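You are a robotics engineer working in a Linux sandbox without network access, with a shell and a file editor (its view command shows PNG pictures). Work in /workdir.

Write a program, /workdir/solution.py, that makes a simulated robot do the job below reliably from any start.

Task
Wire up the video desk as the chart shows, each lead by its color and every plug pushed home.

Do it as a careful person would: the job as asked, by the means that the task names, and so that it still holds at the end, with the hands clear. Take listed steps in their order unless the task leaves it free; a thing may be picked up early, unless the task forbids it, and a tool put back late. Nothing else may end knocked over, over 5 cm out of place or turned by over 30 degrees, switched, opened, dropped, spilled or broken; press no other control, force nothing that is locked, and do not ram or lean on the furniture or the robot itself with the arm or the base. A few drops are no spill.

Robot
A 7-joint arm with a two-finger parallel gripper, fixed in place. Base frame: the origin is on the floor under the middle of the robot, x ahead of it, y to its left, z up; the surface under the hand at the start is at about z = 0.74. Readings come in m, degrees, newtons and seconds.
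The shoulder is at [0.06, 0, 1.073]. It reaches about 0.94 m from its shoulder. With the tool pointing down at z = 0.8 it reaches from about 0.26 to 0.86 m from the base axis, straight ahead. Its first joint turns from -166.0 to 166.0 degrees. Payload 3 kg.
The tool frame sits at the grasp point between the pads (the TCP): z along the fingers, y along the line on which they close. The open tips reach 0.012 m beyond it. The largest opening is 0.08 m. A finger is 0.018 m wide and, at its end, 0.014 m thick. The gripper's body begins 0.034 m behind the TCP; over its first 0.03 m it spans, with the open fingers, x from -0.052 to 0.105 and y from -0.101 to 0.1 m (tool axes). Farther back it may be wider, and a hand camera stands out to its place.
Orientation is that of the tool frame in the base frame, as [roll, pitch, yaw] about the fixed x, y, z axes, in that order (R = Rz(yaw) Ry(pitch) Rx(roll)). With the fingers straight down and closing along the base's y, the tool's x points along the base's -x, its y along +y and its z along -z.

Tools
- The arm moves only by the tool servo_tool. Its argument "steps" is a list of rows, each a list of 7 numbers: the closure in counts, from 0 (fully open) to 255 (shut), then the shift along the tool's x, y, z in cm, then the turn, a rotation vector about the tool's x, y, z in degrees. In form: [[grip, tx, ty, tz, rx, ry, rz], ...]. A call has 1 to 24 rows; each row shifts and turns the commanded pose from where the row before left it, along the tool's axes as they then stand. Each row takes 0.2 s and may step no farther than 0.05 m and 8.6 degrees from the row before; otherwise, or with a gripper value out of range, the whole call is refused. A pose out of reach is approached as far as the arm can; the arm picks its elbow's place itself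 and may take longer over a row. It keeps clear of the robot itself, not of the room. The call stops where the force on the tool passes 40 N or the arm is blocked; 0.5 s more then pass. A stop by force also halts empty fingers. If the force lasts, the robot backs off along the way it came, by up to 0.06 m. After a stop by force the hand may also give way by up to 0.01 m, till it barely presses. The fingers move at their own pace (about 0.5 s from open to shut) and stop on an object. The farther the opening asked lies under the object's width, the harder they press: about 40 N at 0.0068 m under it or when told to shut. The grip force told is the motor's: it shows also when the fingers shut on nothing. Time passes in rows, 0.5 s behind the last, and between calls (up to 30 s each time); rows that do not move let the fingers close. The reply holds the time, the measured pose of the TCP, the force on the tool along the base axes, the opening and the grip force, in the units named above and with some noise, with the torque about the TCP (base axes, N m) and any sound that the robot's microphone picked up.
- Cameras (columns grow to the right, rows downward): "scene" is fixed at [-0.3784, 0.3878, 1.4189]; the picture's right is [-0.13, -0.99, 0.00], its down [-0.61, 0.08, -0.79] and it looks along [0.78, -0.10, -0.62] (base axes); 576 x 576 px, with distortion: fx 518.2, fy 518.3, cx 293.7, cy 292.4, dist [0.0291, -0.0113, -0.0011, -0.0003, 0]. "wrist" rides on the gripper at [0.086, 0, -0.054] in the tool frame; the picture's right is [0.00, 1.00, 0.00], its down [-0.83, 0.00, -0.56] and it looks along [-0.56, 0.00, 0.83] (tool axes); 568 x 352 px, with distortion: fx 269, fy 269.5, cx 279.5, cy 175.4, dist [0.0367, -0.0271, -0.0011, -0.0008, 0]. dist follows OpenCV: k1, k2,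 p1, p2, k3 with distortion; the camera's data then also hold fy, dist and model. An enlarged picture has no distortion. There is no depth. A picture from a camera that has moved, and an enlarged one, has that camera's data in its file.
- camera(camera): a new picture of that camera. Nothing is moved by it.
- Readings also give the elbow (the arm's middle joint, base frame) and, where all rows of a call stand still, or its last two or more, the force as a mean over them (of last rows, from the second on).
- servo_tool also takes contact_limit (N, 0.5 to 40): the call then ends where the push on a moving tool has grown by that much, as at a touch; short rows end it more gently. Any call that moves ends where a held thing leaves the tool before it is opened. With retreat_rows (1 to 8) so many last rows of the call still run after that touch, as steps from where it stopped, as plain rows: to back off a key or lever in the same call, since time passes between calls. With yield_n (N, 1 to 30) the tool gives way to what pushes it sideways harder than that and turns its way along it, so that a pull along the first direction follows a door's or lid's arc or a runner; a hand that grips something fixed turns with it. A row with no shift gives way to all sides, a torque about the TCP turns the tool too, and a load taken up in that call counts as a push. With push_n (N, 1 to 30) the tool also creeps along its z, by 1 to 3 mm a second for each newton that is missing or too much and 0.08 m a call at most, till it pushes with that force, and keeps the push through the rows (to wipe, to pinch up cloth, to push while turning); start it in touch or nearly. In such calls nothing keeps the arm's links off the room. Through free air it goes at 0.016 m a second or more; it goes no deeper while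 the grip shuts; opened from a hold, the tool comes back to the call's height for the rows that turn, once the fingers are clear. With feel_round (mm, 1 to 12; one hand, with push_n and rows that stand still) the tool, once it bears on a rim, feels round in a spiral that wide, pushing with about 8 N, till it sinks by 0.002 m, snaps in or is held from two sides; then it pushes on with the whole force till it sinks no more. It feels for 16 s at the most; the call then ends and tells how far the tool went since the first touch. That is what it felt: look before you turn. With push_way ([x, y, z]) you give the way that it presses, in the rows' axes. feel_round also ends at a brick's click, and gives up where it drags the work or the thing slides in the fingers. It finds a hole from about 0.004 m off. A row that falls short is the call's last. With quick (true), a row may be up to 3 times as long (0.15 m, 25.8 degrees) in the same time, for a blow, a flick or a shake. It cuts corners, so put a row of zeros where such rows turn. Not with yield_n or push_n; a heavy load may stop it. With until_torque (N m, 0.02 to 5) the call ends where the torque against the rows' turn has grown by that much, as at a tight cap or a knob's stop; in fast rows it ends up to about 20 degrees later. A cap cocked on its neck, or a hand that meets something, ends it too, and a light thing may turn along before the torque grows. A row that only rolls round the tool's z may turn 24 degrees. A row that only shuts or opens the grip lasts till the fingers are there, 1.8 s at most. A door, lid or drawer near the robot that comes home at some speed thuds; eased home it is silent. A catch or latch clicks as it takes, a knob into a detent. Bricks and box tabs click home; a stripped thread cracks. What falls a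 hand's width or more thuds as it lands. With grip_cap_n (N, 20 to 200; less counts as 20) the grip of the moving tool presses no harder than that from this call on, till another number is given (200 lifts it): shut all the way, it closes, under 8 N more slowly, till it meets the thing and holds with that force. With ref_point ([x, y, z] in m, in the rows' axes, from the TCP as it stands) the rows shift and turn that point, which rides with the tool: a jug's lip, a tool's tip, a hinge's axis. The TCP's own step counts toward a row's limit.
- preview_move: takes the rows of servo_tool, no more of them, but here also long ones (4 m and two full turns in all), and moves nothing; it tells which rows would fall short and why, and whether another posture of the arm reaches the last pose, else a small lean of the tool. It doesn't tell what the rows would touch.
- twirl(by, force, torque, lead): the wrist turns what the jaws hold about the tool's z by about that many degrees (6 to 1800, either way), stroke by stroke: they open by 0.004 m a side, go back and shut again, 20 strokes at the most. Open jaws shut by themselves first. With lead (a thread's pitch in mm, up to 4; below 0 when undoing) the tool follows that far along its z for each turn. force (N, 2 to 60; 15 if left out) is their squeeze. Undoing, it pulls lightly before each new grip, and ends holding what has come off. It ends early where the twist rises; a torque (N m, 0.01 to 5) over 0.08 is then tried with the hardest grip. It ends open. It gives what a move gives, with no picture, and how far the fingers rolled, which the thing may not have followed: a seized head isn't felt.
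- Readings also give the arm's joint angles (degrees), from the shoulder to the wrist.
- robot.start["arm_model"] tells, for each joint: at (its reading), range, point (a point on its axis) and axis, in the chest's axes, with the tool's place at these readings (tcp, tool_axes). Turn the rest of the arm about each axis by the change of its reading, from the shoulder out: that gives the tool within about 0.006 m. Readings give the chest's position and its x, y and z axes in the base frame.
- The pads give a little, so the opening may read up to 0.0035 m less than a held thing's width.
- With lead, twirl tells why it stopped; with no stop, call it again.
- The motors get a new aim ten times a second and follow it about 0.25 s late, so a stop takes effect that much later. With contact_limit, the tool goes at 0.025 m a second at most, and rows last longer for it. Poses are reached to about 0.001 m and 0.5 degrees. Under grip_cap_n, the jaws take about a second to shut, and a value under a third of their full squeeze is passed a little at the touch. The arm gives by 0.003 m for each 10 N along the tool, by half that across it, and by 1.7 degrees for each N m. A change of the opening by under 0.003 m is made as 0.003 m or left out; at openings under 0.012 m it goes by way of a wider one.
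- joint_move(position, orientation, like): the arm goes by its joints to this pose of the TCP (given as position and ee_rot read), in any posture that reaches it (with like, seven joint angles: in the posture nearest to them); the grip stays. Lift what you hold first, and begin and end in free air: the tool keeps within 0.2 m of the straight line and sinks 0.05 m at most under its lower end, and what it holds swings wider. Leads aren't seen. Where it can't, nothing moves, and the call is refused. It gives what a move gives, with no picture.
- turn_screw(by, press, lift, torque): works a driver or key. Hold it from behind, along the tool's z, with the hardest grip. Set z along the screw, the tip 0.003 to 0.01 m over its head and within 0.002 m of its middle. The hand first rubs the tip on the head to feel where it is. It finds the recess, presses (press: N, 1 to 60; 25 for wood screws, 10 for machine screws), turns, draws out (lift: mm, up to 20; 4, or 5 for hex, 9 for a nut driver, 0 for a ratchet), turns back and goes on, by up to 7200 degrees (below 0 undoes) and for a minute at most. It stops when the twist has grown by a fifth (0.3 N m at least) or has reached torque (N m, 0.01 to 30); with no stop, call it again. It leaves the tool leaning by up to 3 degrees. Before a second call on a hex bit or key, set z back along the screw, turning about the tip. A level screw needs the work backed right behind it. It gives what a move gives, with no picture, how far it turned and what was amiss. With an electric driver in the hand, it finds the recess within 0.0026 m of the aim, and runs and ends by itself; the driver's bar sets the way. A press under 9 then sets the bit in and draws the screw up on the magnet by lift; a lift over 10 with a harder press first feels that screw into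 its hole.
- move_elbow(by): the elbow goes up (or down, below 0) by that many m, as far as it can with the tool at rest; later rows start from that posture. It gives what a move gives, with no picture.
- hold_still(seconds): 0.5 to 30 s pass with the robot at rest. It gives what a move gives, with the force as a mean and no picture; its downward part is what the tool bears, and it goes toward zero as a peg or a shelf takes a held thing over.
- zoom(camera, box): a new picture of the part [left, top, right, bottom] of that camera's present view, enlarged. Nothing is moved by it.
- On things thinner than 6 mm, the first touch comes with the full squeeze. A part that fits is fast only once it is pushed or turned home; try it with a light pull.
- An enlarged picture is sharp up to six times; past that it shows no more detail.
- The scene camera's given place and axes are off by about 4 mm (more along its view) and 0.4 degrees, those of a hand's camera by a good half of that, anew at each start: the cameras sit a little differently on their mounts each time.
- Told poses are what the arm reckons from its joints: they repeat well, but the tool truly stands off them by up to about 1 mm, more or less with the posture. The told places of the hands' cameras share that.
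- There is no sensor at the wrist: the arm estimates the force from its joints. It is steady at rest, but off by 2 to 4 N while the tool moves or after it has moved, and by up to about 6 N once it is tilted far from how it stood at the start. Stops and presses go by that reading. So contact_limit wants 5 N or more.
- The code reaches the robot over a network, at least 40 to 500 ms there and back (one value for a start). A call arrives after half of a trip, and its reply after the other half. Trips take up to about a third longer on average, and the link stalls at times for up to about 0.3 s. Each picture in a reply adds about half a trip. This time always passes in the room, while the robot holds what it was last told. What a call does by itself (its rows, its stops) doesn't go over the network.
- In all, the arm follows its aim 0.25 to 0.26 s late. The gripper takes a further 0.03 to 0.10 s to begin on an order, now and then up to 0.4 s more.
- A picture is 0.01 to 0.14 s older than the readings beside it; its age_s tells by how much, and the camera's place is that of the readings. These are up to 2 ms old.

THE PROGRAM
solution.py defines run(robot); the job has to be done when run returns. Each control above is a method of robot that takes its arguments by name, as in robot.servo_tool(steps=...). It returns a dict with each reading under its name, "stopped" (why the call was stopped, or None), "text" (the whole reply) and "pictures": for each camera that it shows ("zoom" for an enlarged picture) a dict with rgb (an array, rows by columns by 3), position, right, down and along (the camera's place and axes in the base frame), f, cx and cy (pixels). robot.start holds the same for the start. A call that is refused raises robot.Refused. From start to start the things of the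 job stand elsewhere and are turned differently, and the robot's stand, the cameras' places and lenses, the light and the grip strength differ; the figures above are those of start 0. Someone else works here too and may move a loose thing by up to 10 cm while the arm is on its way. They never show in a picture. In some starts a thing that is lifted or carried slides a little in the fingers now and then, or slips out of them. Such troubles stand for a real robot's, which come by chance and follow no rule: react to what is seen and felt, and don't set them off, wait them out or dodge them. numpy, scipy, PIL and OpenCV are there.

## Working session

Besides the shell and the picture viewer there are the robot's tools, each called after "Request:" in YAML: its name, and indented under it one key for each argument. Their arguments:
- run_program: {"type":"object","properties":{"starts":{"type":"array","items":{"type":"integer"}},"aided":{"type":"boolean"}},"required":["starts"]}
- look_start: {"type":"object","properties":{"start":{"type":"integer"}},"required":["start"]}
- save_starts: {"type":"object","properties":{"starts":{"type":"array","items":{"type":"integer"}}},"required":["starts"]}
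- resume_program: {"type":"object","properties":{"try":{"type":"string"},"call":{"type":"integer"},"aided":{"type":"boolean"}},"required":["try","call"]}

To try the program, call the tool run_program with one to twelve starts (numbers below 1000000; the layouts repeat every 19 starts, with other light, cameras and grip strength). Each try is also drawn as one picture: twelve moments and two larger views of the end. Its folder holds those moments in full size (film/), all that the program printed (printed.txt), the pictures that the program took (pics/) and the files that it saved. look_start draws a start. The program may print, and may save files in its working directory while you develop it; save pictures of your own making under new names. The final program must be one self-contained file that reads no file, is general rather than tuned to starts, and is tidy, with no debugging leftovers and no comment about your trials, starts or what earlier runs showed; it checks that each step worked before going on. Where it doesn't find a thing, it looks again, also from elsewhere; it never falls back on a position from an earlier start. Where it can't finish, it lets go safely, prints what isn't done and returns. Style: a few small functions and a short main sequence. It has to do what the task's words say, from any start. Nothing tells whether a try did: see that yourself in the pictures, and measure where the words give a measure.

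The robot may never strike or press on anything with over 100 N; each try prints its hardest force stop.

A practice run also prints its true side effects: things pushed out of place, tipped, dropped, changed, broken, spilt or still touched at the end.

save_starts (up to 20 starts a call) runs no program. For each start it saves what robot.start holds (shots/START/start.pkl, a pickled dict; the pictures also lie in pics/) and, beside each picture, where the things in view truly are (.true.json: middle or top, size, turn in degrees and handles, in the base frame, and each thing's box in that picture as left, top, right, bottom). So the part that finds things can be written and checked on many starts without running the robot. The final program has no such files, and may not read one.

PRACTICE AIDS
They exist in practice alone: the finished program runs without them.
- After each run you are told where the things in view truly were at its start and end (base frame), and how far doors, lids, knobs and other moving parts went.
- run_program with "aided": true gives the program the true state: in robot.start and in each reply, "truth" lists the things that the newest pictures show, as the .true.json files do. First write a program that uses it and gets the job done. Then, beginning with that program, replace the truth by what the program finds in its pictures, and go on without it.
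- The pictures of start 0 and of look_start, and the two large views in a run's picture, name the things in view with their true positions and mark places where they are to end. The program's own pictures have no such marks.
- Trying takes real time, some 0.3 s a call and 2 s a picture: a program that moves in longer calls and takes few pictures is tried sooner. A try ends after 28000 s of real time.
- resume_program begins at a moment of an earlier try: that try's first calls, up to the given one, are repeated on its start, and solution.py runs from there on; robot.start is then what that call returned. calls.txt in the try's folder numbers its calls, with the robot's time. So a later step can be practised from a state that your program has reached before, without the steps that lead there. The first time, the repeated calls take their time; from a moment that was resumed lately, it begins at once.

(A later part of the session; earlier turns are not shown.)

```bash
cd /workdir; cat src/d_plan.py
```

```text
# ---------------------------------------------------------------- planning a move

TRAVEL_Z, CARRY_Z, HOIST_Z = 0.11, 0.068, 0.37
CLEAN = 2.5  # a grasp that costs no more than this catches nothing but the plug
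STUCK, HOOKED = 8, 12  # the costs of a plug that cannot be taken, and of two leads hooked through each other
SHIFT, RELAY = 2.5, 7  # the costs of shifting a plug, and of laying a whole lead anew
STEPS = np.array([(x, y, 0) for x, y in product(np.arange(-0.1, 0.101, 0.01), repeat=2) if np.hypot(x, y) > 0.025])
Grasp = namedtuple("Grasp", "cost hand opening square")  # square: the hand's pose if it were not skewed
Move = namedtuple("Move", "cost aim socket grasp path hold")  # path: the hand's poses; hold: the plug in the tool frame


def hand_points(opening):
    """Points that fill the hand and the gap between its fingers, in the tool frame."""
    boxes = [((-0.021, 0.021), (-0.102, 0.102), (-0.055, -0.034)), ((-0.028, 0.028), (-0.102, 0.102), (-0.1, -0.055)),
             ((-0.052, -0.028), (-0.04, 0.04), (-0.08, -0.042)), ((0.075, 0.11), (-0.022, 0.022), (-0.08, -0.046)),
             ((-0.009, 0.009), (-opening / 2 - 0.016, opening / 2 + 0.016), (-0.034, 0.012))]
    return np.vstack([np.stack(np.meshgrid(*(np.linspace(*ends, int(np.ptp(ends) / step) + 2)
                                             for ends, step in zip(box, (0.007, 0.014, 0.007)))), -1).reshape(-1, 3)
                      for box in boxes])


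def has_room(arm, hand, opening, done):
    """Whether the hand can stand there, clear of the devices, the chart and the plugs that are in."""
    boxes = [((0, d.y - d.width / 2, 0), (d.depth, d.y + d.width / 2, d.height)) for d in DEVICES]
    boxes += [((0.06, -0.27, 0), (0.09, -0.17, 0.13)), ((0.12, -0.5, 0), (0.3, 0.5, 0.5))]
    for socket in done:
        boxes += [((-length, socket.y - width / 2, SOCKET_Z - 0.0075), (0, socket.y + width / 2, SOCKET_Z + top))
                  for length, width, top in ((BODY + BOOT, socket.kind.width, 0.0075), (0.075, 0.012, 0))]
    if not arm.reaches(hand):
        return False
    points = apply(hand, hand_points(opening))
    return all(np.maximum(low - points, points - high).max(1).min() > 0.002 for low, high in np.array(boxes))


def docking(arm, socket, hold, done):
    """The hand's pose with the held plug home, rolled about a jack's pin if it has to be; or None."""
    for roll in (0, 6, -6, 12, -12, 18, -18, 24, -24) if socket.kind is JACK else (0,):
        hand = seated(socket) @ frame(roll=roll) @ inv(hold)
        if has_room(arm, hand, socket.kind.width + 0.008, done):
            return hand
    return None


def pinch(tilt, clearance=0.0015):
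    """The hand at a point of a lying plug's axis, its fingertips that far over the table."""
    back = 0.012 + 0.009 * np.tan(np.radians(tilt)) - (LYING_Z - clearance) / np.cos(np.radians(tilt))
    return hand_at([0, 0, 0], 0, tilt) @ frame([0, 0, -back])


def new_cord(socket, loose):
    """Roughly where serving the socket lays cord that was not there before."""
    t, mate = np.linspace(0, 1, 50)[:, None], loose.get(MATES[socket], seated(MATES[socket]))
    for sweep in np.arange(0.04, 0.3, 0.01):
        a, b, d, c = (apply(plug, [-BODY / 2 - BOOT - back, 0, 0])[:2]
                      for plug in (seated(socket), mate) for back in (0, sweep))
        cord = (1 - t) ** 3 * a + 3 * t * (1 - t) * ((1 - t) * b + t * c) + t ** 3 * d
        if np.linalg.norm(np.diff(cord, axis=0), axis=1).sum() > CORD:
            break
    return np.vstack([seated(socket)[:2, 3], cord[:24] if MATES[socket] in loose else cord])


def cover(cord, places):
    """How much the cord hinders taking plugs at these places; most where it hangs in the air, near the devices."""
    distance = np.linalg.norm(cord - places[..., None, :2], axis=-1)
    near = 0.9 * ramp(distance, 0.048, 0.025) + 0.1 * ramp(distance, 0.08, 0.04)
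    return (near * (5 + 5 * ramp(cord[:, 0], -0.12, -0.08))).max(-1)


def pinning(distance):
    """The cost of lifting a plug whose cord runs under another at that distance from it."""
    return 6 * ramp(distance, 0.25, 0.05)


class Scene:
    """What lies on the table now, and where the cords will lie later."""

    def __init__(self, arm, table, loose, done, tried):
        self.arm, self.table, self.loose, self.done, self.tried = arm, table, loose, done, tried
        # by the lead's colour and those of its plugs that will still be loose
        self.cords = {(socket.colour, frozenset(plugs) & {MATES[socket]}): new_cord(socket, plugs)
                      for socket in loose for plugs in (loose, {})}

    def fits(self, hand, opening):
        return has_room(self.arm, hand, opening, self.done)

    def crowding(self, litter, place, opening):
        """The cost of what lies under, between or close by open fingers at that place."""
        x, y = np.meshgrid(np.linspace(-0.012, 0.012, 13), np.linspace(-1, 1, 33) * (opening / 2 + 0.016))
        weight = np.where(abs(y) < opening / 2 + 0.013, 60, 20)
        return (weight * self.table.at(litter, apply(place, np.dstack([x, y, 0 * x])))).mean()

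    def grasps(self, litter, spots, width=0.007, clearance=0.0005, best_tilt=6):
        """The grasps at these spots (cost, frame) for which there is room, the cheapest first."""
        options = []
        for (cost, spot), skew, way, slack in product(spots, (0, 10, -10, 20, -20), (0, 180), (0.012, 0.007)):
            opening = width + slack + 0.0005 * abs(skew)
            cost += self.crowding(litter, spot @ frame(yaw=skew), opening)
            cost += 0.033 * abs(skew) + 0.003 * way + 80 * (0.012 - slack)
            cost += sum(ramp(np.linalg.norm((spot - move.grasp.hand)[:2, 3]), 0.025, 0.005) for move in self.tried)
            options += [(cost + 0.04 * abs(tilt - best_tilt), spot, skew, way, tilt, opening) for tilt in (6, 10, 14, 18, 22)]
        for cost, spot, skew, way, tilt, opening in sorted(options, key=lambda option: option[0]):
            square, hand = (spot @ frame(yaw=way + turn) @ pinch(tilt, clearance) for turn in (0, skew))
            if self.fits(hand, opening):
                yield Grasp(cost, hand, opening, square)

    def place_costs(self, litter, colour, places):
        """How bad these places are for a plug of that colour, now and once the other cords are in."""
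        covers = [cover(cord, places) for (other, _), cord in self.cords.items() if other != colour]
        cost = np.max([0 * places[:, 0], *covers], axis=0) + 50 * self.table.at(blurred(litter, 0.016), places)
        return np.where((abs(places[:, 0] + 0.155) < 0.09) & (abs(places[:, 1]) < 0.44), cost, np.inf)

    def beds(self, litter, socket):
        """Frames between the plugs for laying the socket's lead in a U, with their costs, the cheapest first."""
        beds = np.array([frame([x, y, 0], yaw) for x, y, yaw in product(
            np.arange(-0.24, -0.07, 0.02), np.arange(-0.4, 0.41, 0.02), range(-90, 91, 30))])
        shape = np.array([(-back, side, 0, 1) for back in (0, 0.06, 0.12, 0.18) for side in (-0.03, 0.03)])
        points = (beds @ shape.T).transpose(0, 2, 1)[..., :3]
        costs = sum(self.place_costs(litter, socket.colour, points[:, end]) for end in (0, 1)) / 2
        costs += 15 * self.table.at(blurred(litter, 0.016), points).mean(1) + 1 - beds[:, 0, 0]
        costs += 8 * abs(beds[:, 1, 3] - (socket.y + MATES[socket].y) / 2)
        costs[points[..., 0].min(1) < -0.33] = np.inf
        return [(costs[i], beds[i]) for i in np.argsort(costs)[:60] if costs[i] < np.inf]

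    def relayings(self, socket):
        """Ways to hoist a lead with no plug in out by its middle, and to lay it down on top of all else."""
        litter = self.table.foreign(set(LEADS) - {socket.colour})
        ends = [plug for other, plug in self.loose.items() if other.colour == socket.colour]
        spots = [(min((np.linalg.norm((spot - end)[:2, 3]) for end in ends), default=-spot[0, 3]), spot)
                 for spot in self.table.stretches(socket.colour) if spot[0, 3] > -0.32]
        farthest = max((far for far, _ in spots), default=0)
        for grasp in islice(self.grasps(litter, [(40 * (farthest - far), spot) for far, spot in spots]), 1):
            way = -90 if sum((inv(grasp.hand) @ end)[1, 3] for end in ends) > 0 else 90  # keeps it the same side up
            for cost, bed in self.beds(litter, socket):
                path = [raised(grasp.hand, HOIST_Z), hand_at([*bed[:2, 3], HOIST_Z])]
                path += [bed @ hand_at([x, 0, z], way)
                         for x, z in ((0.03, HOIST_Z), (0.03, 0.25), (-0.04, 0.17), (-0.12, 0.09), (-0.18, 0.025))]
                if all(self.fits(hand, 0.02) for hand in path):
                    yield Move(grasp.cost + cost, "relay", socket, grasp, path, None)
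                    return


class Planner:
    """Weighs the moves that can be made with one loose plug."""

    def __init__(self, scene, socket):
        self.scene, self.table, self.socket, self.kind = scene, scene.table, socket, socket.kind
        self.plug, self.mate = scene.loose[socket], scene.loose.get(MATES[socket], seated(MATES[socket]))
        self.cord = self.table.trace(self.plug, socket.colour)
        self.litter = self.table.litter(self.plug, self.cord, socket.colour)
        self.under = self.table.crossings(self.plug, socket.colour)
        self.insertion = self.find_insertion()
        self.covered, self.pinned = self.foresee()

    def move(self, cost, aim, grasp, path):
        return Move(grasp.cost + cost, aim, self.socket, grasp, path, self.hold(grasp))

    def hold(self, grasp):
        return inv(grasp.square) @ self.plug

    def body_grasps(self):
        """Grasps of the body. The lead's own cord does not show against it, so that is looked for round it."""
        body = apply(self.plug, body_shape(self.kind))
        ring = self.table.shadow(body, 0.008) & ~self.table.shadow(body, 0.004)
        tangle = 50 * (self.litter * self.table.layers[self.socket.colour])[ring].mean()
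        spots = [(tangle + 40 * abs(along + 0.002), self.plug @ frame([along, 0, 0]))
                 for along in (0.008, 0.003, -0.002, -0.006, -0.010, -0.013)]
        return self.scene.grasps(self.litter, spots, self.kind.width, 0.0015, 14)

    def lifting(self, grasp):
        """The hand's way up with the plug, which it first draws out from under whatever lies across its front."""
        plug, tip = grasp.hand @ self.hold(grasp), BODY / 2 + self.kind.nose
        xs = np.arange(0, tip + 0.006, 0.002)
        x, y = np.meshgrid(xs, np.arange(-0.02, 0.021, 0.002))
        crossed = xs[self.table.at(self.litter, apply(plug, np.dstack([x, y, 0 * x]))).sum(0) > 1.5]
        back = tip + 0.008 - min(crossed, default=tip - 0.007)
        hands = (plug @ frame([tip - back, 0, 0.002], pitch=pitch) @ frame([-tip, 0, 0]) @ inv(self.hold(grasp))
                 for pitch in (300 * back, 0))
        drawn = next((hand for hand in hands if self.scene.fits(hand, self.kind.width)), grasp.hand)
        return [drawn, raised(drawn, CARRY_Z)]

    def find_insertion(self):
        """The move that plugs it in, if it can be taken cleanly; or None."""
        for grasp in takewhile(lambda grasp: grasp.cost < CLEAN, self.body_grasps()):
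            hold = self.hold(grasp)
            if hold[0, 0] < 0 and hold[0, 3] < 0.005 and docking(self.scene.arm, self.socket, hold, self.scene.done) is not None:
                return self.move(0, "insert", grasp, self.lifting(grasp))
        return None

    def foresee(self):
        """The costs of each lead's covering the plug and of its pinning the cord, at each stage of its going in."""
        place, own, loose = self.plug[:3, 3], self.socket.colour, frozenset(self.scene.loose)
        blame = {colour: self.table.at(blurred(self.table.layers[colour], 0.015), place) for colour in LEADS} | {own: 0.005}
        cost = self.insertion.grasp.cost if self.insertion else STUCK
        covered = {(colour, lead & loose): cost * blame[colour] / sum(blame.values()) for colour, lead in LEADS.items()}
        pinned = {(colour, lead & loose): pinning(self.under.get(colour, np.inf)) for colour, lead in LEADS.items()}
        if MATES[self.socket] in loose:  # carrying it past its mate would twist the lead
            pinned[own, LEADS[own]] = 3 * ramp(self.apart([0, self.socket.y, 0]), 0.02, -0.02)
        track = np.array([spot[:2, 3] for spot in self.cord])
        for (colour, left), cord in self.scene.cords.items():
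            now = colour, LEADS[colour] & loose
            crossed = np.linalg.norm(track - cord[:, None], axis=-1).min(0) < 0.01
            covered[colour, left] = max(cover(cord, place), covered[now] * (1 if colour == own else 0.6 * len(left)))
            pinned[colour, left] = (colour != own) * max(0.4 * pinning(0.005 * np.flatnonzero(crossed)).max(initial=0),
                                                         pinned[now] * len(left))
        return covered, pinned

    def hindrance(self, left):
        """The costs of its being covered and of its being pinned once only these plugs are left."""
        stages = [(colour, lead & left) for colour, lead in LEADS.items()]
        return sum(map(self.covered.get, stages)), sum(map(self.pinned.get, stages))

    def apart(self, places):
        """How far these places lie from the mate, on the side on which the plug belongs."""
        return (places - self.mate[:3, 3])[..., 1] * np.sign(self.socket.y - MATES[self.socket].y)

    def place_costs(self, places):
        cost = self.scene.place_costs(self.litter, self.socket.colour, places)
        cost += 8 * np.linalg.norm(places - self.plug[:3, 3], axis=1) + 20 * np.maximum(0.04 - self.apart(places), 0)
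        cost += 10 * np.maximum(abs(places[:, 1] - self.socket.y) - 0.08, 0)
        return cost + 30 * np.maximum(np.linalg.norm(places - self.mate[:3, 3], axis=1) - 0.2, 0)

    def cheapest(self, costs, aim, grasp, slack, hand_for):
        """The move to the cheapest place, by its index, for which the hand has room and the cord is long enough."""
        for i in takewhile(lambda i: costs[i] < np.inf, np.argsort(costs)[:60]):
            hand = hand_for(i)
            taut = np.linalg.norm(hand[:3, 3] - apply(self.mate, [-BODY / 2 - BOOT, 0, 0])) > slack
            if not taut and hand[0, 3] > -0.3 and self.scene.fits(hand, grasp.opening):
                return [self.move(costs[i], aim, grasp, [hand])]
        return []

    def drags(self, grasp, costs, slack):
        """The move that drags the plug by the best of STEPS, given what these cost."""
        swept = grasp.hand[:3, 3] + STEPS[:, None] * np.linspace(0.3, 1, 12)[:, None]
        return self.cheapest(costs + 20 * self.table.at(blurred(self.litter, 0.008), swept).max(1), "drag", grasp, slack,
                             lambda i: frame(STEPS[i] + [0, 0, 0.002]) @ grasp.hand)

    def shifts(self):
        """Ways to bring the plug to a better place: dragged by body, pin or sleeve, carried, or drawn by its cord."""
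        lengths, heading, places = np.linalg.norm(STEPS, axis=1), angles(self.plug)[2], self.plug[:3, 3] + STEPS
        costs, ahead = self.place_costs(places), STEPS @ self.plug[:3, 0] / lengths
        ends = [(1.5, spot) for spot in self.cord[1:4]]
        ends += [(1.5, self.plug @ frame([BODY / 2 + 0.017, 0, 0]))] if self.kind is JACK else []
        for grasp in islice(self.scene.grasps(self.litter, ends, clearance=0.001), 1):
            yield from self.drags(grasp, costs + 1 + ahead, 0.25)
        for grasp in islice(self.body_grasps(), 1):
            yield from self.drags(grasp, costs + 0.5 * grasp.cost * (1 + ahead) + 0.015 * max(abs(heading) - 60, 0), 0.27)
            turned = heading - np.clip(heading - np.clip(heading, -30, 30), -90, 90)
            for move in self.cheapest(costs + 0.3 + pinning(min(self.under.values(), default=np.inf)), "carry", grasp, 0.27,
                                      lambda i: frame(places[i] + [0, 0, 0.003], turned) @ inv(self.hold(grasp))):
                if grasp.cost < CLEAN:
                    yield move._replace(path=[*self.lifting(grasp), raised(move.path[0], CARRY_Z), *move.path])
        track = np.array([(self.plug @ frame([-back, 0, 0]))[:3, 3] for back in np.arange(0, 0.025, 0.005)]
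                         + [spot[:3, 3] for spot in self.cord])
        costs = self.place_costs(track) + 9 * (np.arange(len(track)) < 5)
        for i, spot in list(enumerate(self.cord))[1:-1:3]:
            pull = spot[:3, 3] - self.plug[:3, 3]
            drawn = np.clip(STEPS @ pull / np.linalg.norm(pull) / 0.005, 0, len(track) - 1).astype(int)
            for grasp in islice(self.scene.grasps(self.litter, [(1 + 0.03 * i, spot)]), 1):
                yield from self.drags(grasp, costs[drawn] + 30 * (lengths - 0.005 * drawn), CORD - 0.03 - 0.005 * i)


def best_order(planners):
    """For each plug, the extra cost of beginning with it, and the cost of its being covered in the best order."""
    def beginning_with(socket, left):
        return sum(planners[socket].hindrance(left)) + least(left - {socket})

    @cache
    def least(left):
        return min((beginning_with(socket, left) for socket in left), default=0)

    left, covered = frozenset(planners), {}
    regrets = {socket: beginning_with(socket, left) - least(left) for socket in planners}
    while left:
        socket = min(left, key=lambda socket: beginning_with(socket, left))
        covered[socket], left = planners[socket].hindrance(left)[0], left - {socket}
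    return regrets, covered


def best_move(scene):
    """The insertion that the best order begins with, unless it pays to shift a plug or lay a lead anew first."""
    planners = {socket: Planner(scene, socket) for socket in scene.loose}
    regrets, covered = best_order(planners)
    tries = Counter((move.aim, move.socket) for move in scene.tried)
    debug("  order", [(s.name, round(float(a), 1)) for s, a in covered.items()])

    def victims(socket):
        left = frozenset(planners) - {socket}
        return [other for other in left if min(covered[other], planners[other].hindrance(left)[0]) > SHIFT]

    first = min((socket for socket in planners if planners[socket].insertion), default=None, key=lambda socket:
                regrets[socket] + 1.5 * tries["insert", socket] + bool(victims(socket)) - 0.5 * (MATES[socket] in scene.done))
    options = [(regrets[first], planners[first].insertion)] if first else []
    options += [(SHIFT + 0.6 * move.cost - covered[socket], move)
                for socket in (victims(first) if first else planners) for move in planners[socket].shifts()]
    under = {(socket.colour, other) for socket, planner in planners.items() for other in planner.under}
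    for socket in CHART[::2]:
        gain = max(covered[end] if end in planners and not planners[end].insertion else 0 for end in LEADS[socket.colour])
        gain += HOOKED * any((other, colour) in under for colour, other in under if colour == socket.colour)
        if LEADS[socket.colour].isdisjoint(scene.done) and all(RELAY - gain < cost for cost, _ in options):
            options += [(RELAY + 0.3 * move.cost - gain, move) for move in scene.relayings(socket)]
    debug("  under", sorted(under))
    for cost, m in options: debug("  option", m.aim, m.socket.name, round(m.grasp.cost, 2), round(m.cost, 2), np.round(m.path[-1][:2, 3] - m.grasp.hand[:2, 3], 2), round(float(cost), 2))
    if not options:
        debug("MOVE none")
        raise Trouble("no plug can be taken")
    return min(options, key=lambda option: option[0] + 1.5 * tries[option[1].aim, option[1].socket])[1]
```

```bash
cd /workdir; cat src/e_work.py src/dev.py
```

```text
# ---------------------------------------------------------------- handling a plug

SNAG = 8  # a carried lead that pulls back with this many newtons is caught on something
FIRM = 30  # newtons that are enough for a plug that has snapped in
MOVES, SETBACKS = 70, 20  # the most that are borne before giving up


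def overview(arm, angle):
    """Pictures of the whole table in front of the devices, from one of several angles."""
    arm.open(0.08)
    x, aside, tilt = ((-0.17, 0, -15), (-0.21, 0.05, -8), (-0.13, -0.05, -22))[angle % 3]
    views = []
    for y in (-0.3, 0, 0.3)[::-1 if arm.pose[1, 3] > 0 else 1]:
        hand = hand_at([x, y + aside, 0.30], tilt=tilt)
        arm.go(hand if arm.reaches(hand) else hand_at([-0.21, 0.8 * y, 0.30], tilt=-8))
        if y == 0:
            arm.straighten()
        views.append(arm.look(box_corners((-0.31, 0.02), (y - 0.17, y + 0.17), [0])))
    return views


def look_closely(arm, palette, views, plug, colour, done):
    """The map with a close view added and the plug's frame, from as straight above as the arm can look."""
    x, y = plug[:2, 3]
    stands = (hand_looking_at([min(x, -0.06), y, 0], 0.23, 0, tilt) for tilt in (-22, -12, -2, 8, 18))
    arm.go(next((hand for hand in stands if has_room(arm, hand, 0.08, done)), hand_at([-0.16, y, 0.22])))
    view = arm.look(box_corners((x - 0.1, x + 0.08), (y - 0.12, y + 0.12), [0]))
    table = Map([*views, view], palette, done)
    near = [pose for pose in table.plugs(colour) if np.linalg.norm(pose[:3, 3] - plug[:3, 3]) < 0.025]
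    if not near:
        raise Trouble("the plug is no longer there")
    plug = fit_lying(view, palette, colour, near[0])
    debug("hover", np.round(plug[:3, 3], 4), np.round(angles(plug), 1))
    return table, plug


def holds(arm, width):
    return arm.closure == 255 and abs(arm.reading["opening"] + 0.001 - width) < 0.002


def grip(arm, hand, opening):
    """Comes down on the pose with the fingers that far open, and shuts them."""
    arm.open(opening)
    arm.go(raised(hand, max(TRAVEL_Z, arm.pose[2, 3] - 0.03)))
    arm.go(raised(hand, hand[2, 3] + 0.03), within=0.001)
    if not arm.line(hand, stride=0.005, contact_limit=8) and arm.pose[2, 3] > hand[2, 3] + 0.003:
        raise Trouble("the fingers met something")
    arm.open(0)
    debug("closed", arm.reading["opening"], arm.reading["contact_force"], np.round(arm.pose[:3, 3] - hand[:3, 3], 4))


def let_go(arm, done):
    """Opens the fingers, wide if there is room, and lifts the hand clear."""
    wide = 0.045 if has_room(arm, arm.pose, 0.045, done) else 0
    arm.open(np.clip(arm.reading["opening"] + 0.01, wide, 0.08))
    arm.line(raised(arm.pose, max(arm.pose[2, 3], TRAVEL_Z)))


def measure_hold(arm, palette, socket, hold):
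    """The plug's frame in the tool frame, seen with the table behind it."""
    stands = [hand_at([x, socket.y + aside, CARRY_Z], tilt=tilt)
              for x, tilt in ((-0.115, -12), (-0.15, -2)) for aside in (0, 0.02, -0.02)]
    for hand in list(filter(arm.reaches, stands))[:3]:
        arm.go(hand, contact_limit=SNAG)
        if not holds(arm, socket.kind.width):
            raise Trouble("the plug is not rightly in the fingers")
        view = arm.look(apply(arm.pose @ hold, box_corners((-0.025, 0.05), (-0.022, 0.022), (-0.016, 0.02))))
        plug = fit_held(view, palette, socket.colour, arm.pose @ hold)
        if plug is not None:
            seen = inv(hold) @ inv(arm.pose) @ plug
            debug("hold", np.round(seen[:3, 3] * 1000, 1), np.round(angles(seen), 1), arm.reading["opening"])
            return hold @ frame(seen[:3, 3], pitch=angles(seen)[1])
    raise Trouble("the plug is not seen in the fingers")


def press(arm, way, latched):
    """Pushes the held plug on by that way, then ever harder, till it has snapped in and goes no farther."""
    step, snaps = [*(0.2 * arm.pose[0, :3]), 0, 0, 0], arm.heard["snap"]
    for count in [max(int(way / 0.002), 0) + 1] + [1] * 11:
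        before = arm.pose[0, 3]
        ran = arm.rows([step] * count, yield_n=3)
        debug("press", np.round(arm.pose[:3, 3], 4), np.round(arm.desk[:3, :3].T @ arm.reading["contact_force"], 1), arm.heard["snap"] - snaps, ran)
        bottomed = latched and arm.pose[0, 3] - before < 0.001
        latched = latched or arm.heard["snap"] > snaps
        firm = latched and -arm.desk[:3, 0] @ arm.reading["contact_force"] > FIRM
        if not ran or bottomed or firm or arm.pose[0, 3] > -0.012:
            return


def insert(arm, kind, dock):
    """Feeds the plug in, feeling for the hole if it has to, and presses; tells whether it snapped home."""
    def short_of(gap):
        return frame([-gap, 0, 0]) @ dock

    def entered():
        return dock[0, 3] - arm.pose[0, 3] < kind.nose - 0.004

    snaps = arm.heard["snap"]
    arm.go(short_of(kind.nose + 0.005), within=0.0005, contact_limit=SNAG)
    arm.line(short_of(kind.nose - 0.012 if kind is JACK else -0.002), stride=0.002, contact_limit=8 if kind is JACK else 20)
    debug("probe", np.round(arm.pose[:3, 3] - dock[:3, 3], 4), bool(arm.reading["stopped"]), arm.heard["snap"] - snaps)
    if not entered():
        arm.rows([np.zeros(6)] * 3, push_n=9, feel_round=3, push_way=arm.pose[0, :3].tolist())
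        debug("felt", np.round(arm.pose[:3, 3] - dock[:3, 3], 4), arm.reading["stopped"])
    if arm.heard["snap"] > snaps:
        press(arm, 0, True)
    elif entered():
        press(arm, dock[0, 3] - arm.pose[0, 3] + 0.002, False)
    return arm.heard["snap"] > snaps


def plug_in(arm, palette, socket, hold, done):
    """Takes the lifted plug into the socket, looking at it anew after each miss."""
    for higher in (0, 0, 0.002, -0.002):
        hold = measure_hold(arm, palette, socket, hold)
        dock = docking(arm, socket, hold, done)
        if dock is None:
            raise Trouble("the plug sits badly in the fingers")
        if insert(arm, socket.kind, frame([0, 0, higher]) @ dock):
            done.append(socket)
            return
        if arm.pose[0, 3] > min(dock[0, 3] + 0.003, -0.012):
            done.append(socket)
            raise Trouble("the fingers slid along the plug")
        arm.go(frame([-socket.kind.nose - 0.015, 0, 0]) @ dock, stride=0.005)
    raise Trouble("the plug does not go in")


def topple(arm, done):
    """Lets a plug that stood on edge fall flat, by tilting it past its balance first."""
    lifted = raised(arm.pose, 0.06)
    for roll in np.random.default_rng().permutation([42, -42]):
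        if has_room(arm, lifted @ frame(roll=roll), 0.04, done):
            arm.go(lifted, contact_limit=SNAG)
            arm.go(lifted @ frame(roll=roll), contact_limit=SNAG)
            arm.open(0.04)
            arm.go(raised(lifted, TRAVEL_Z))
            return True
    return False


def carry_out(arm, palette, move, done):
    """Grips the plug or its cord and makes the move; if that fails, brings it back the way it came."""
    grip(arm, move.grasp.hand, move.grasp.opening)
    if move.socket.kind is VIDEO and holds(arm, VIDEO.height) and topple(arm, done):
        return
    if move.aim != "drag" and not holds(arm, CORD_WIDTH if move.aim == "relay" else move.socket.kind.width):
        raise Trouble("the fingers did not close on the one thing")
    trail = [arm.pose]
    try:
        arm.go(frame([0, 0, 0.002]) @ arm.pose)
        for hand in move.path:
            arm.go(hand, contact_limit=SNAG)
            trail.append(hand)
        if move.aim == "insert":
            plug_in(arm, palette, move.socket, move.hold, done)
    except Trouble:
        for hand in reversed(trail) if arm.reading["opening"] > 0.001 and move.socket not in done else ():
            arm.line(hand, contact_limit=SNAG)
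        raise


# ---------------------------------------------------------------- the job

def measure_gap(arm, palette, socket, done):
    """How far the socket's plug stands out of home; None if none shows there."""
    stands = [hand_looking_at([-0.025, socket.y, SOCKET_Z], 0.21, yaw, tilt)
              for yaw, tilt in ((0, -12), (25, 5), (-25, 5), (0, 15))]
    for hand in [hand for hand in stands if has_room(arm, hand, 0.08, done)]:
        arm.go(hand)
        view = arm.look(apply(seated(socket), box_corners((-0.06, 0.025), (-0.03, 0.03), [0])))
        plug = fit_seated(view, palette, socket)
        if plug is not None:
            return -apply(plug, box_corners([BODY / 2], (-socket.kind.width / 2, socket.kind.width / 2), [0]))[:, 0].min()
    return None


def push_home(arm, socket, gap, done):
    """Takes the plug in the socket by its sleeve, so that the fingers bear on its back, and presses."""
    dock = docking(arm, socket, inv(frame([-BODY / 2 - 0.011, 0, 0]) @ pinch(6)), set(done) - {socket})
    if dock is not None:
        grip(arm, frame([-gap, 0, 0]) @ dock, 0.026)
        press(arm, gap + 0.008, gap < 0.002)
        let_go(arm, done)


def inspect(arm, palette, done, pushes):
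    """Looks at each plug that went in: presses those that stand out, and strikes empty sockets off the list.

    Tells whether all was in order.
    """
    debug("MOVE inspect")
    in_order = True
    for socket in sorted(done, key=lambda socket: socket.y * arm.pose[1, 3], reverse=True):
        arm.open(0.08)
        gap = measure_gap(arm, palette, socket, done)
        if gap is None:
            debug("OUT", socket.name, gap)
            in_order = False
            done.remove(socket)
        elif gap > (0.001 if pushes[socket] else 0.0005):
            debug("PROUD", socket.name, gap)
            in_order = False
            pushes[socket] += 1
            push_home(arm, socket, gap, done)
    return in_order


def refine(arm, palette, views, scene, move):
    """Plans the move again after a close look at its plug."""
    socket = move.socket
    table, plug = look_closely(arm, palette, views, scene.loose[socket], socket.colour, scene.done)
    planner = Planner(Scene(arm, table, scene.loose | {socket: plug}, scene.done, scene.tried), socket)
    if move.aim == "insert" and planner.insertion:
        return planner.insertion
    return min(planner.shifts(), key=lambda shift: shift.cost, default=move)


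def advance(arm, palette, views, done, tried):
    """Picks a move from the overview and makes it; notes it in tried if no plug goes in."""
    table = Map(views, palette, done)
    scene = Scene(arm, table, table.loose(done), done, tried)
    move = best_move(scene)
    debug("MOVE", move.socket.name)
    try:
        move = move if move.aim == "relay" else refine(arm, palette, views, scene, move)
        debug("grasp", move.aim, round(move.grasp.cost, 2), round(move.cost, 2), np.round(move.grasp.hand[:2, 3], 3), round(angles(move.grasp.hand)[2]), np.round(move.path[-1][:2, 3] - move.grasp.hand[:2, 3], 3), move.aim == "insert")
        carry_out(arm, palette, move, done)
    finally:
        if move.socket not in done:
            tried.append(move)


def wire_up(arm, done):
    """Plugs in one plug after another, keeping their sockets in done; checks them after any mishap and at the end."""
    tried, pushes, setbacks, mishap = [], Counter(), 0, False
    for _ in range(MOVES):
        checking = arm.heard.pop("pop", 0) or mishap or len(done) == len(CHART)
        try:
            views, mishap = overview(arm, setbacks), False
            palette = Palette(views[1])
            if not checking:
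                advance(arm, palette, views, done, tried)
            elif inspect(arm, palette, done, pushes) and len(done) == len(CHART):
                return
        except (Trouble, arm.robot.Refused) as trouble:
            debug("TROUBLE", str(trouble)[:90])
            setbacks, mishap = setbacks + 1, not checking
            if setbacks > SETBACKS:
                raise
        let_go(arm, done)
    raise Trouble("gave up after too many moves")


def run(robot):
    arm, done = Arm(robot), []
    try:
        survey(arm)
        debug("desk", *arm.desk[:3, 3], angles(arm.desk)[2], *arm.mount[:3, 3], *Rotation.from_matrix(arm.mount[:3, :3]).as_rotvec(degrees=True), *arm.offsets)
        wire_up(arm, done)
    except (Trouble, robot.Refused) as trouble:
        print(trouble)
        let_go(arm, done)
    missing = [socket.name for socket in CHART if socket not in done]
    print("Not plugged in: " + ", ".join(missing) if missing else "All plugs are home.")




# ---- development wrapper
import pickle as _pk, time as _tm
_LOG = []
_TXT = open("debug.txt", "w")
_ST = {"n": 0, "t": 0}
def debug(*a):
    print(f"[{_ST['n']} {_ST['t']}]", *a, file=_TXT, flush=True)
class _Spy:
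    def __init__(s, robot):
        s._r = robot; s.start = robot.start; s.Refused = robot.Refused
        _LOG.append(("start", {}, {k: v for k, v in robot.start.items() if k != "pictures"}))
    def __getattr__(s, name):
        def call(**kw):
            r = getattr(s._r, name)(**kw)
            _ST["n"] += 1; _ST["t"] = r.get("t", _ST["t"])
            _LOG.append((name, kw, {k: v for k, v in r.items() if k != "pictures"}, {k: {a: b for a, b in p.items() if a != "rgb"} for k, p in r.get("pictures", {}).items()}))
            return r
        return call
_run = run
def run(robot):
    np.set_printoptions(suppress=True, linewidth=200)
    try:
        _run(_Spy(robot))
    finally:
        _pk.dump(_LOG, open("log.pkl", "wb"))
```

Request:
run_program:
  starts: [67,68,70,71,72,73,74,75,59]

```text
start 67: the program ran to its end; ended at 695 s after 414 calls; force stops 0; side effects: none; picture: runs/027_start67/film.png
truly, at the start (base frame, m): red lead middle [0.186, 0.527, 0.743]; red jack plug middle [0.285, 0.609, 0.747], turned -65.0 degrees; red jack plug middle [0.312, 0.549, 0.747], turned -65.0 degrees; yellow lead middle [0.34, 0.429, 0.743]; yellow video plug middle [0.4, 0.531, 0.747], turned -47.0 degrees; yellow video plug middle [0.445, 0.483, 0.747], turned -47.0 degrees; green lead middle [0.485, 0.36, 0.743]; green video plug middle [0.515, 0.475, 0.747], turned -31.0 degrees; green video plug middle [0.572, 0.441, 0.747], turned -31.0 degrees; blue lead middle [0.494, 0.187, 0.743]; blue video plug middle [0.555, 0.288, 0.747], turned -47.0 degrees; blue video plug middle [0.6, 0.239, 0.747], turned -47.0 degrees; white lead middle [0.63, 0.057, 0.743]; white jack plug middle [0.662, 0.182, 0.747], turned -29.0 degrees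; white jack plug middle [0.719, 0.149, 0.747], turned -29.0 degrees; orange lead middle [0.748, -0.039, 0.743]
truly, at the end (base frame, m): red lead middle [0.402, 0.486, 0.758]; red jack plug middle [0.398, 0.646, 0.776], turned -45.0 degrees; red jack plug middle [0.561, 0.483, 0.776], turned -45.0 degrees; yellow lead middle [0.443, 0.436, 0.757]; yellow video plug middle [0.451, 0.577, 0.776], turned -45.0 degrees; yellow video plug middle [0.586, 0.443, 0.776], turned -45.0 degrees; green lead middle [0.481, 0.399, 0.757]; green video plug middle [0.485, 0.543, 0.776], turned -45.0 degrees; green video plug middle [0.618, 0.41, 0.776], turned -45.0 degrees; blue lead middle [0.646, 0.235, 0.757]; blue video plug middle [0.651, 0.378, 0.776], turned -45.0 degrees; blue video plug middle [0.79, 0.239, 0.776], turned -46.0 degrees; white lead middle [0.702, 0.19, 0.757]; white jack plug middle [0.691, 0.353, 0.776], turned -44.0 degrees; white jack plug middle [0.862, 0.182, 0.776], turned -45.0 degrees; orange lead middle [0.732, 0.159, 0.759]
All plugs are home.

start 68: the program ran to its end; ended at 750 s after 411 calls; force stops 0; side effects: none; picture: runs/027_start68/film.png
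truly, at the start (base frame, m): red lead middle [0.063, 0.654, 0.743]; red jack plug middle [0.132, 0.762, 0.747], turned -47.0 degrees; red jack plug middle [0.177, 0.714, 0.747], turned -47.0 degrees; yellow lead middle [0.114, 0.56, 0.743]; yellow video plug middle [0.215, 0.622, 0.747], turned -75.0 degrees; yellow video plug middle [0.232, 0.558, 0.747], turned -75.0 degrees; green lead middle [0.211, 0.464, 0.743]; green video plug middle [0.298, 0.543, 0.747], turned -64.0 degrees; green video plug middle [0.327, 0.484, 0.747], turned -64.0 degrees; blue lead middle [0.326, 0.338, 0.743]; blue video plug middle [0.39, 0.438, 0.747], turned -49.0 degrees; blue video plug middle [0.433, 0.388, 0.747], turned -49.0 degrees; white lead middle [0.436, 0.244, 0.743]; white jack plug middle [0.476, 0.366, 0.747], turned -33.0 degrees; white jack plug middle [0.531, 0.331, 0.747], turned -33.0 degrees; orange lead middle [0.661, 0.099, 0.743]
truly, at the end (base frame, m): red lead middle [0.19, 0.627, 0.76]; red jack plug middle [0.186, 0.787, 0.776], turned -45.0 degrees; red jack plug middle [0.349, 0.624, 0.776], turned -45.0 degrees; yellow lead middle [0.229, 0.58, 0.756]; yellow video plug middle [0.239, 0.719, 0.776], turned -45.0 degrees; yellow video plug middle [0.373, 0.585, 0.776], turned -45.0 degrees; green lead middle [0.265, 0.544, 0.758]; green video plug middle [0.273, 0.685, 0.776], turned -44.0 degrees; green video plug middle [0.406, 0.552, 0.776], turned -45.0 degrees; blue lead middle [0.435, 0.375, 0.757]; blue video plug middle [0.439, 0.519, 0.776], turned -44.0 degrees; blue video plug middle [0.578, 0.38, 0.776], turned -46.0 degrees; white lead middle [0.491, 0.331, 0.756]; white jack plug middle [0.479, 0.494, 0.776], turned -45.0 degrees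; white jack plug middle [0.65, 0.323, 0.776], turned -45.0 degrees; orange lead middle [0.52, 0.301, 0.76]
All plugs are home.

start 70: the program ran to its end; ended at 770 s after 452 calls; force stops 0; side effects: none; picture: runs/027_start70/film.png
truly, at the start (base frame, m): red lead middle [0.439, -0.066, 0.743]; red jack plug middle [0.531, -0.155, 0.747], turned -149.0 degrees; red jack plug middle [0.475, -0.189, 0.747], turned -149.0 degrees; yellow lead middle [0.338, -0.25, 0.743]; yellow video plug middle [0.453, -0.28, 0.747], turned -121.0 degrees; yellow video plug middle [0.419, -0.336, 0.747], turned -121.0 degrees; green lead middle [0.27, -0.36, 0.743]; green video plug middle [0.363, -0.433, 0.747], turned -144.0 degrees; green video plug middle [0.31, -0.471, 0.747], turned -144.0 degrees; blue lead middle [0.059, -0.438, 0.743]; blue video plug middle [0.182, -0.44, 0.747], turned -104.0 degrees; blue video plug middle [0.153, -0.494, 0.747], turned -103.0 degrees; white lead middle [0.046, -0.533, 0.744]; white jack plug middle [0.149, -0.606, 0.747], turned -138.0 degrees; white jack plug middle [0.114, -0.637, 0.747], turned -133.0 degrees; orange lead middle [-0.069, -0.656, 0.743]
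truly, at the end (base frame, m): red lead middle [0.415, -0.261, 0.76]; red jack plug middle [0.575, -0.257, 0.776], turned -136.0 degrees; red jack plug middle [0.412, -0.419, 0.776], turned -135.0 degrees; yellow lead middle [0.368, -0.3, 0.756]; yellow video plug middle [0.507, -0.31, 0.776], turned -135.0 degrees; yellow video plug middle [0.372, -0.445, 0.776], turned -135.0 degrees; green lead middle [0.33, -0.337, 0.759]; green video plug middle [0.472, -0.344, 0.776], turned -134.0 degrees; green video plug middle [0.34, -0.477, 0.776], turned -135.0 degrees; blue lead middle [0.164, -0.505, 0.757]; blue video plug middle [0.307, -0.51, 0.776], turned -135.0 degrees; blue video plug middle [0.168, -0.649, 0.776], turned -135.0 degrees; white lead middle [0.12, -0.561, 0.757]; white jack plug middle [0.282, -0.55, 0.776], turned -135.0 degrees; white jack plug middle [0.111, -0.72, 0.776], turned -135.0 degrees; orange lead middle [0.089, -0.591, 0.759]
All plugs are home.

start 71: the program ran to its end; ended at 892 s after 491 calls; force stops 0; side effects: none; picture: runs/027_start71/film.png
truly, at the start (base frame, m): red lead middle [0.193, 0.464, 0.743]; red jack plug middle [0.268, 0.565, 0.747], turned -48.0 degrees; red jack plug middle [0.312, 0.516, 0.747], turned -48.0 degrees; yellow lead middle [0.226, 0.316, 0.743]; yellow video plug middle [0.244, 0.433, 0.747], turned -25.0 degrees; yellow video plug middle [0.304, 0.405, 0.747], turned -25.0 degrees; green lead middle [0.484, 0.227, 0.744]; green video plug middle [0.542, 0.331, 0.748], turned -44.0 degrees; green video plug middle [0.587, 0.283, 0.747], turned -46.0 degrees; blue lead middle [0.443, 0.258, 0.744]; blue video plug middle [0.425, 0.374, 0.747], turned -8.0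 degrees; blue video plug middle [0.491, 0.366, 0.747], turned -7.0 degrees; white lead middle [0.557, 0.04, 0.743]; white jack plug middle [0.603, 0.16, 0.747], turned -36.0 degrees; white jack plug middle [0.656, 0.121, 0.747], turned -36.0 degrees; orange lead middle [0.566, -0.07, 0.743]
truly, at the end (base frame, m): red lead middle [0.294, 0.453, 0.756]; red jack plug middle [0.292, 0.61, 0.776], turned -45.0 degrees; red jack plug middle [0.454, 0.448, 0.776], turned -45.0 degrees; yellow lead middle [0.34, 0.398, 0.757]; yellow video plug middle [0.345, 0.542, 0.776], turned -44.0 degrees; yellow video plug middle [0.48, 0.408, 0.776], turned -45.0 degrees; green lead middle [0.37, 0.368, 0.759]; green video plug middle [0.379, 0.508, 0.776], turned -45.0 degrees; green video plug middle [0.512, 0.375, 0.776], turned -45.0 degrees; blue lead middle [0.54, 0.2, 0.757]; blue video plug middle [0.545, 0.343, 0.776], turned -45.0 degrees; blue video plug middle [0.684, 0.203, 0.776], turned -45.0 degrees; white lead middle [0.593, 0.157, 0.759]; white jack plug middle [0.585, 0.317, 0.776], turned -45.0 degrees; white jack plug middle [0.756, 0.146, 0.776], turned -45.0 degrees; orange lead middle [0.626, 0.125, 0.76]
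All plugs are home.

start 72: the program ran to its end; ended at 863 s after 486 calls; force stops 1, the hardest at 41 N; side effects: none; picture: runs/027_start72/film.png
truly, at the start (base frame, m): red lead middle [0.244, 0.447, 0.743]; red jack plug middle [0.295, 0.538, 0.747], turned -19.0 degrees; red jack plug middle [0.357, 0.516, 0.747], turned -19.0 degrees; yellow lead middle [0.266, 0.303, 0.744]; yellow video plug middle [0.338, 0.398, 0.748], turned -54.0 degrees; yellow video plug middle [0.376, 0.343, 0.747], turned -53.0 degrees; green lead middle [0.323, 0.402, 0.743]; green video plug middle [0.421, 0.468, 0.747], turned -72.0 degrees; green video plug middle [0.441, 0.405, 0.747], turned -72.0 degrees; blue lead middle [0.541, 0.217, 0.743]; blue video plug middle [0.584, 0.327, 0.747], turned -37.0 degrees; blue video plug middle [0.636, 0.287, 0.747], turned -37.0 degrees; white lead middle [0.522, 0.099, 0.744]; white jack plug middle [0.57, 0.218, 0.748], turned -37.0 degrees; white jack plug middle [0.623, 0.178, 0.747], turned -37.0 degrees; orange lead middle [0.662, -0.044, 0.743]
truly, at the end (base frame, m): red lead middle [0.359, 0.464, 0.758]; red jack plug middle [0.363, 0.61, 0.776], turned -45.0 degrees; red jack plug middle [0.525, 0.448, 0.776], turned -45.0 degrees; yellow lead middle [0.411, 0.398, 0.758]; yellow video plug middle [0.416, 0.542, 0.776], turned -44.0 degrees; yellow video plug middle [0.55, 0.408, 0.776], turned -45.0 degrees; green lead middle [0.444, 0.365, 0.756]; green video plug middle [0.45, 0.508, 0.776], turned -44.0 degrees; green video plug middle [0.583, 0.375, 0.776], turned -45.0 degrees; blue lead middle [0.613, 0.198, 0.756]; blue video plug middle [0.616, 0.342, 0.776], turned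 -44.0 degrees; blue video plug middle [0.755, 0.203, 0.776], turned -45.0 degrees; white lead middle [0.666, 0.155, 0.758]; white jack plug middle [0.656, 0.317, 0.776], turned -45.0 degrees; white jack plug middle [0.827, 0.146, 0.776], turned -45.0 degrees; orange lead middle [0.697, 0.124, 0.759]
All plugs are home.

start 73: the program ran to its end; ended at 846 s after 446 calls; force stops 0; side effects: none; picture: runs/027_start73/film.png
truly, at the start (base frame, m): red lead middle [0.156, 0.55, 0.743]; red jack plug middle [0.187, 0.674, 0.747], turned -29.0 degrees; red jack plug middle [0.245, 0.642, 0.747], turned -29.0 degrees; yellow lead middle [0.201, 0.449, 0.743]; yellow video plug middle [0.294, 0.523, 0.747], turned -68.0 degrees; yellow video plug middle [0.319, 0.458, 0.747], turned -65.0 degrees; green lead middle [0.296, 0.428, 0.744]; green video plug middle [0.385, 0.504, 0.747], turned -66.0 degrees; green video plug middle [0.413, 0.444, 0.747], turned -70.0 degrees; blue lead middle [0.42, 0.302, 0.743]; blue video plug middle [0.526, 0.355, 0.747], turned -79.0 degrees; blue video plug middle [0.538, 0.29, 0.747], turned -79.0 degrees; white lead middle [0.493, 0.116, 0.743]; white jack plug middle [0.575, 0.215, 0.747], turned -55.0 degrees; white jack plug middle [0.613, 0.161, 0.747], turned -55.0 degrees; orange lead middle [0.603, 0.065, 0.743]
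truly, at the end (base frame, m): yellow lead middle [0.335, 0.474, 0.756]; yellow video plug middle [0.48, 0.478, 0.776], turned -45.0 degrees; green lead middle [0.371, 0.438, 0.758]; green video plug middle [0.512, 0.446, 0.776], turned -46.0 degrees; blue lead middle [0.54, 0.271, 0.756]; blue video plug middle [0.545, 0.413, 0.776], turned -45.0 degrees; blue video plug middle [0.684, 0.274, 0.776], turned -45.0 degrees; white lead middle [0.594, 0.227, 0.759]; white jack plug middle [0.585, 0.388, 0.776], turned -45.0 degrees; white jack plug middle [0.756, 0.217, 0.776], turned -45.0 degrees; orange lead middle [0.628, 0.193, 0.758]; orange jack plug middle [0.617, 0.356, 0.776], turned -45.0 degrees; orange jack plug middle [0.79, 0.183, 0.776], turned -45.0 degrees
All plugs are home.

start 74: the program ran to its end; ended at 823 s after 457 calls; force stops 0; side effects: none; picture: runs/027_start74/film.png
truly, at the start (base frame, m): red lead middle [0.181, 0.443, 0.743]; red jack plug middle [0.243, 0.554, 0.747], turned -44.0 degrees; red jack plug middle [0.29, 0.509, 0.747], turned -44.0 degrees; yellow lead middle [0.293, 0.419, 0.743]; yellow video plug middle [0.396, 0.477, 0.747], turned -77.0 degrees; yellow video plug middle [0.411, 0.413, 0.747], turned -77.0 degrees; green lead middle [0.42, 0.22, 0.743]; green video plug middle [0.457, 0.332, 0.747], turned -34.0 degrees; green video plug middle [0.511, 0.295, 0.747], turned -34.0 degrees; blue lead middle [0.519, 0.098, 0.743]; blue video plug middle [0.527, 0.216, 0.747], turned -20.0 degrees; blue video plug middle [0.589, 0.194, 0.747], turned -20.0 degrees; white lead middle [0.665, 0.036, 0.743]; white jack plug middle [0.673, 0.163, 0.747], turned -19.0 degrees; white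 jack plug middle [0.735, 0.143, 0.747], turned -20.0 degrees; orange lead middle [0.701, -0.019, 0.745]
truly, at the end (base frame, m): red lead middle [0.367, 0.45, 0.76]; red jack plug middle [0.363, 0.61, 0.776], turned -45.0 degrees; red jack plug middle [0.525, 0.448, 0.776], turned -45.0 degrees; yellow lead middle [0.406, 0.404, 0.756]; yellow video plug middle [0.416, 0.542, 0.776], turned -45.0 degrees; yellow video plug middle [0.55, 0.408, 0.776], turned -45.0 degrees; green lead middle [0.443, 0.365, 0.758]; green video plug middle [0.45, 0.508, 0.776], turned -44.0 degrees; green video plug middle [0.583, 0.375, 0.776], turned -45.0 degrees; blue lead middle [0.612, 0.199, 0.758]; blue video plug middle [0.616, 0.342, 0.776], turned -45.0 degrees; blue video plug middle [0.755, 0.203, 0.775], turned -45.0 degrees; white lead middle [0.664, 0.158, 0.757]; white jack plug middle [0.656, 0.317, 0.776], turned -45.0 degrees; white jack plug middle [0.827, 0.146, 0.776], turned -45.0 degrees; orange lead middle [0.698, 0.123, 0.757]
All plugs are home.

start 75: the program ran to its end; ended at 894 s after 537 calls; force stops 0; side effects: none; picture: runs/027_start75/film.png
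truly, at the start (base frame, m): red lead middle [0.148, 0.417, 0.743]; red jack plug middle [0.219, 0.523, 0.747], turned -49.0 degrees; red jack plug middle [0.262, 0.474, 0.747], turned -49.0 degrees; yellow lead middle [0.33, 0.241, 0.743]; yellow video plug middle [0.383, 0.347, 0.747], turned -43.0 degrees; yellow video plug middle [0.431, 0.302, 0.747], turned -43.0 degrees; green lead middle [0.369, 0.373, 0.744]; green video plug middle [0.455, 0.455, 0.747], turned -66.0 degrees; green video plug middle [0.482, 0.395, 0.747], turned -66.0 degrees; blue lead middle [0.512, 0.224, 0.743]; blue video plug middle [0.548, 0.336, 0.747], turned -34.0 degrees; blue video plug middle [0.603, 0.299, 0.747], turned -34.0 degrees; white lead middle [0.599, 0.131, 0.743]; white jack plug middle [0.673, 0.235, 0.747], turned -50.0 degrees; white jack plug middle [0.715, 0.185, 0.747], turned -50.0 degrees; orange lead middle [0.593, -0.019, 0.743]
truly, at the end (base frame, m): red lead middle [0.366, 0.452, 0.757]; red jack plug middle [0.363, 0.61, 0.776], turned -45.0 degrees; red jack plug middle [0.525, 0.448, 0.776], turned -45.0 degrees; yellow lead middle [0.407, 0.402, 0.759]; yellow video plug middle [0.416, 0.542, 0.776], turned -45.0 degrees; green lead middle [0.429, 0.387, 0.757]; green video plug middle [0.45, 0.508, 0.776], turned -44.0 degrees; blue lead middle [0.612, 0.199, 0.757]; white lead middle [0.668, 0.154, 0.756]; white jack plug middle [0.827, 0.146, 0.776], turned -45.0 degrees; orange lead middle [0.697, 0.124, 0.759]; orange jack plug middle [0.861, 0.112, 0.776], turned -45.0 degrees; speaker middle [0.389, 0.969, 0.82], turned -33.0 degrees; wiring chart middle [0.744, 0.61, 0.918], turned -47.0 degrees
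All plugs are home.

start 59: the program ran to its end; ended at 941 s after 484 calls; force stops 0; side effects: none; picture: runs/027_start59/film.png
truly, at the start (base frame, m): red lead middle [0.092, 0.475, 0.744]; red jack plug middle [0.14, 0.593, 0.747], turned -35.0 degrees; red jack plug middle [0.19, 0.556, 0.747], turned -38.0 degrees; yellow lead middle [0.193, 0.455, 0.743]; yellow video plug middle [0.285, 0.531, 0.747], turned -69.0 degrees; yellow video plug middle [0.309, 0.47, 0.747], turned -68.0 degrees; green lead middle [0.301, 0.409, 0.743]; green video plug middle [0.384, 0.5, 0.747], turned -66.0 degrees; green video plug middle [0.411, 0.439, 0.747], turned -66.0 degrees; blue lead middle [0.445, 0.314, 0.743]; blue video plug middle [0.537, 0.388, 0.747], turned -68.0 degrees; blue video plug middle [0.562, 0.326, 0.747], turned -68.0 degrees; white lead middle [0.491, 0.124, 0.743]; white jack plug middle [0.548, 0.237, 0.747], turned -41.0 degrees; white jack plug middle [0.6, 0.194, 0.747], turned -38.0 degrees; orange lead middle [0.599, 0.126, 0.744]
truly, at the end (base frame, m): red lead middle [0.297, 0.521, 0.759]; red jack plug middle [0.292, 0.681, 0.776], turned -45.0 degrees; red jack plug middle [0.455, 0.518, 0.776], turned -45.0 degrees; yellow lead middle [0.336, 0.473, 0.757]; yellow video plug middle [0.345, 0.613, 0.776], turned -45.0 degrees; yellow video plug middle [0.48, 0.478, 0.776], turned -45.0 degrees; green lead middle [0.38, 0.431, 0.757]; green video plug middle [0.379, 0.579, 0.776], turned -45.0 degrees; green video plug middle [0.512, 0.446, 0.776], turned -45.0 degrees; blue lead middle [0.542, 0.269, 0.756]; blue video plug middle [0.545, 0.413, 0.776], turned -44.0 degrees; blue video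 plug middle [0.684, 0.274, 0.776], turned -45.0 degrees; white lead middle [0.594, 0.227, 0.76]; white jack plug middle [0.585, 0.388, 0.776], turned -45.0 degrees; white jack plug middle [0.756, 0.217, 0.776], turned -45.0 degrees; orange lead middle [0.626, 0.196, 0.758]
All plugs are home.
```

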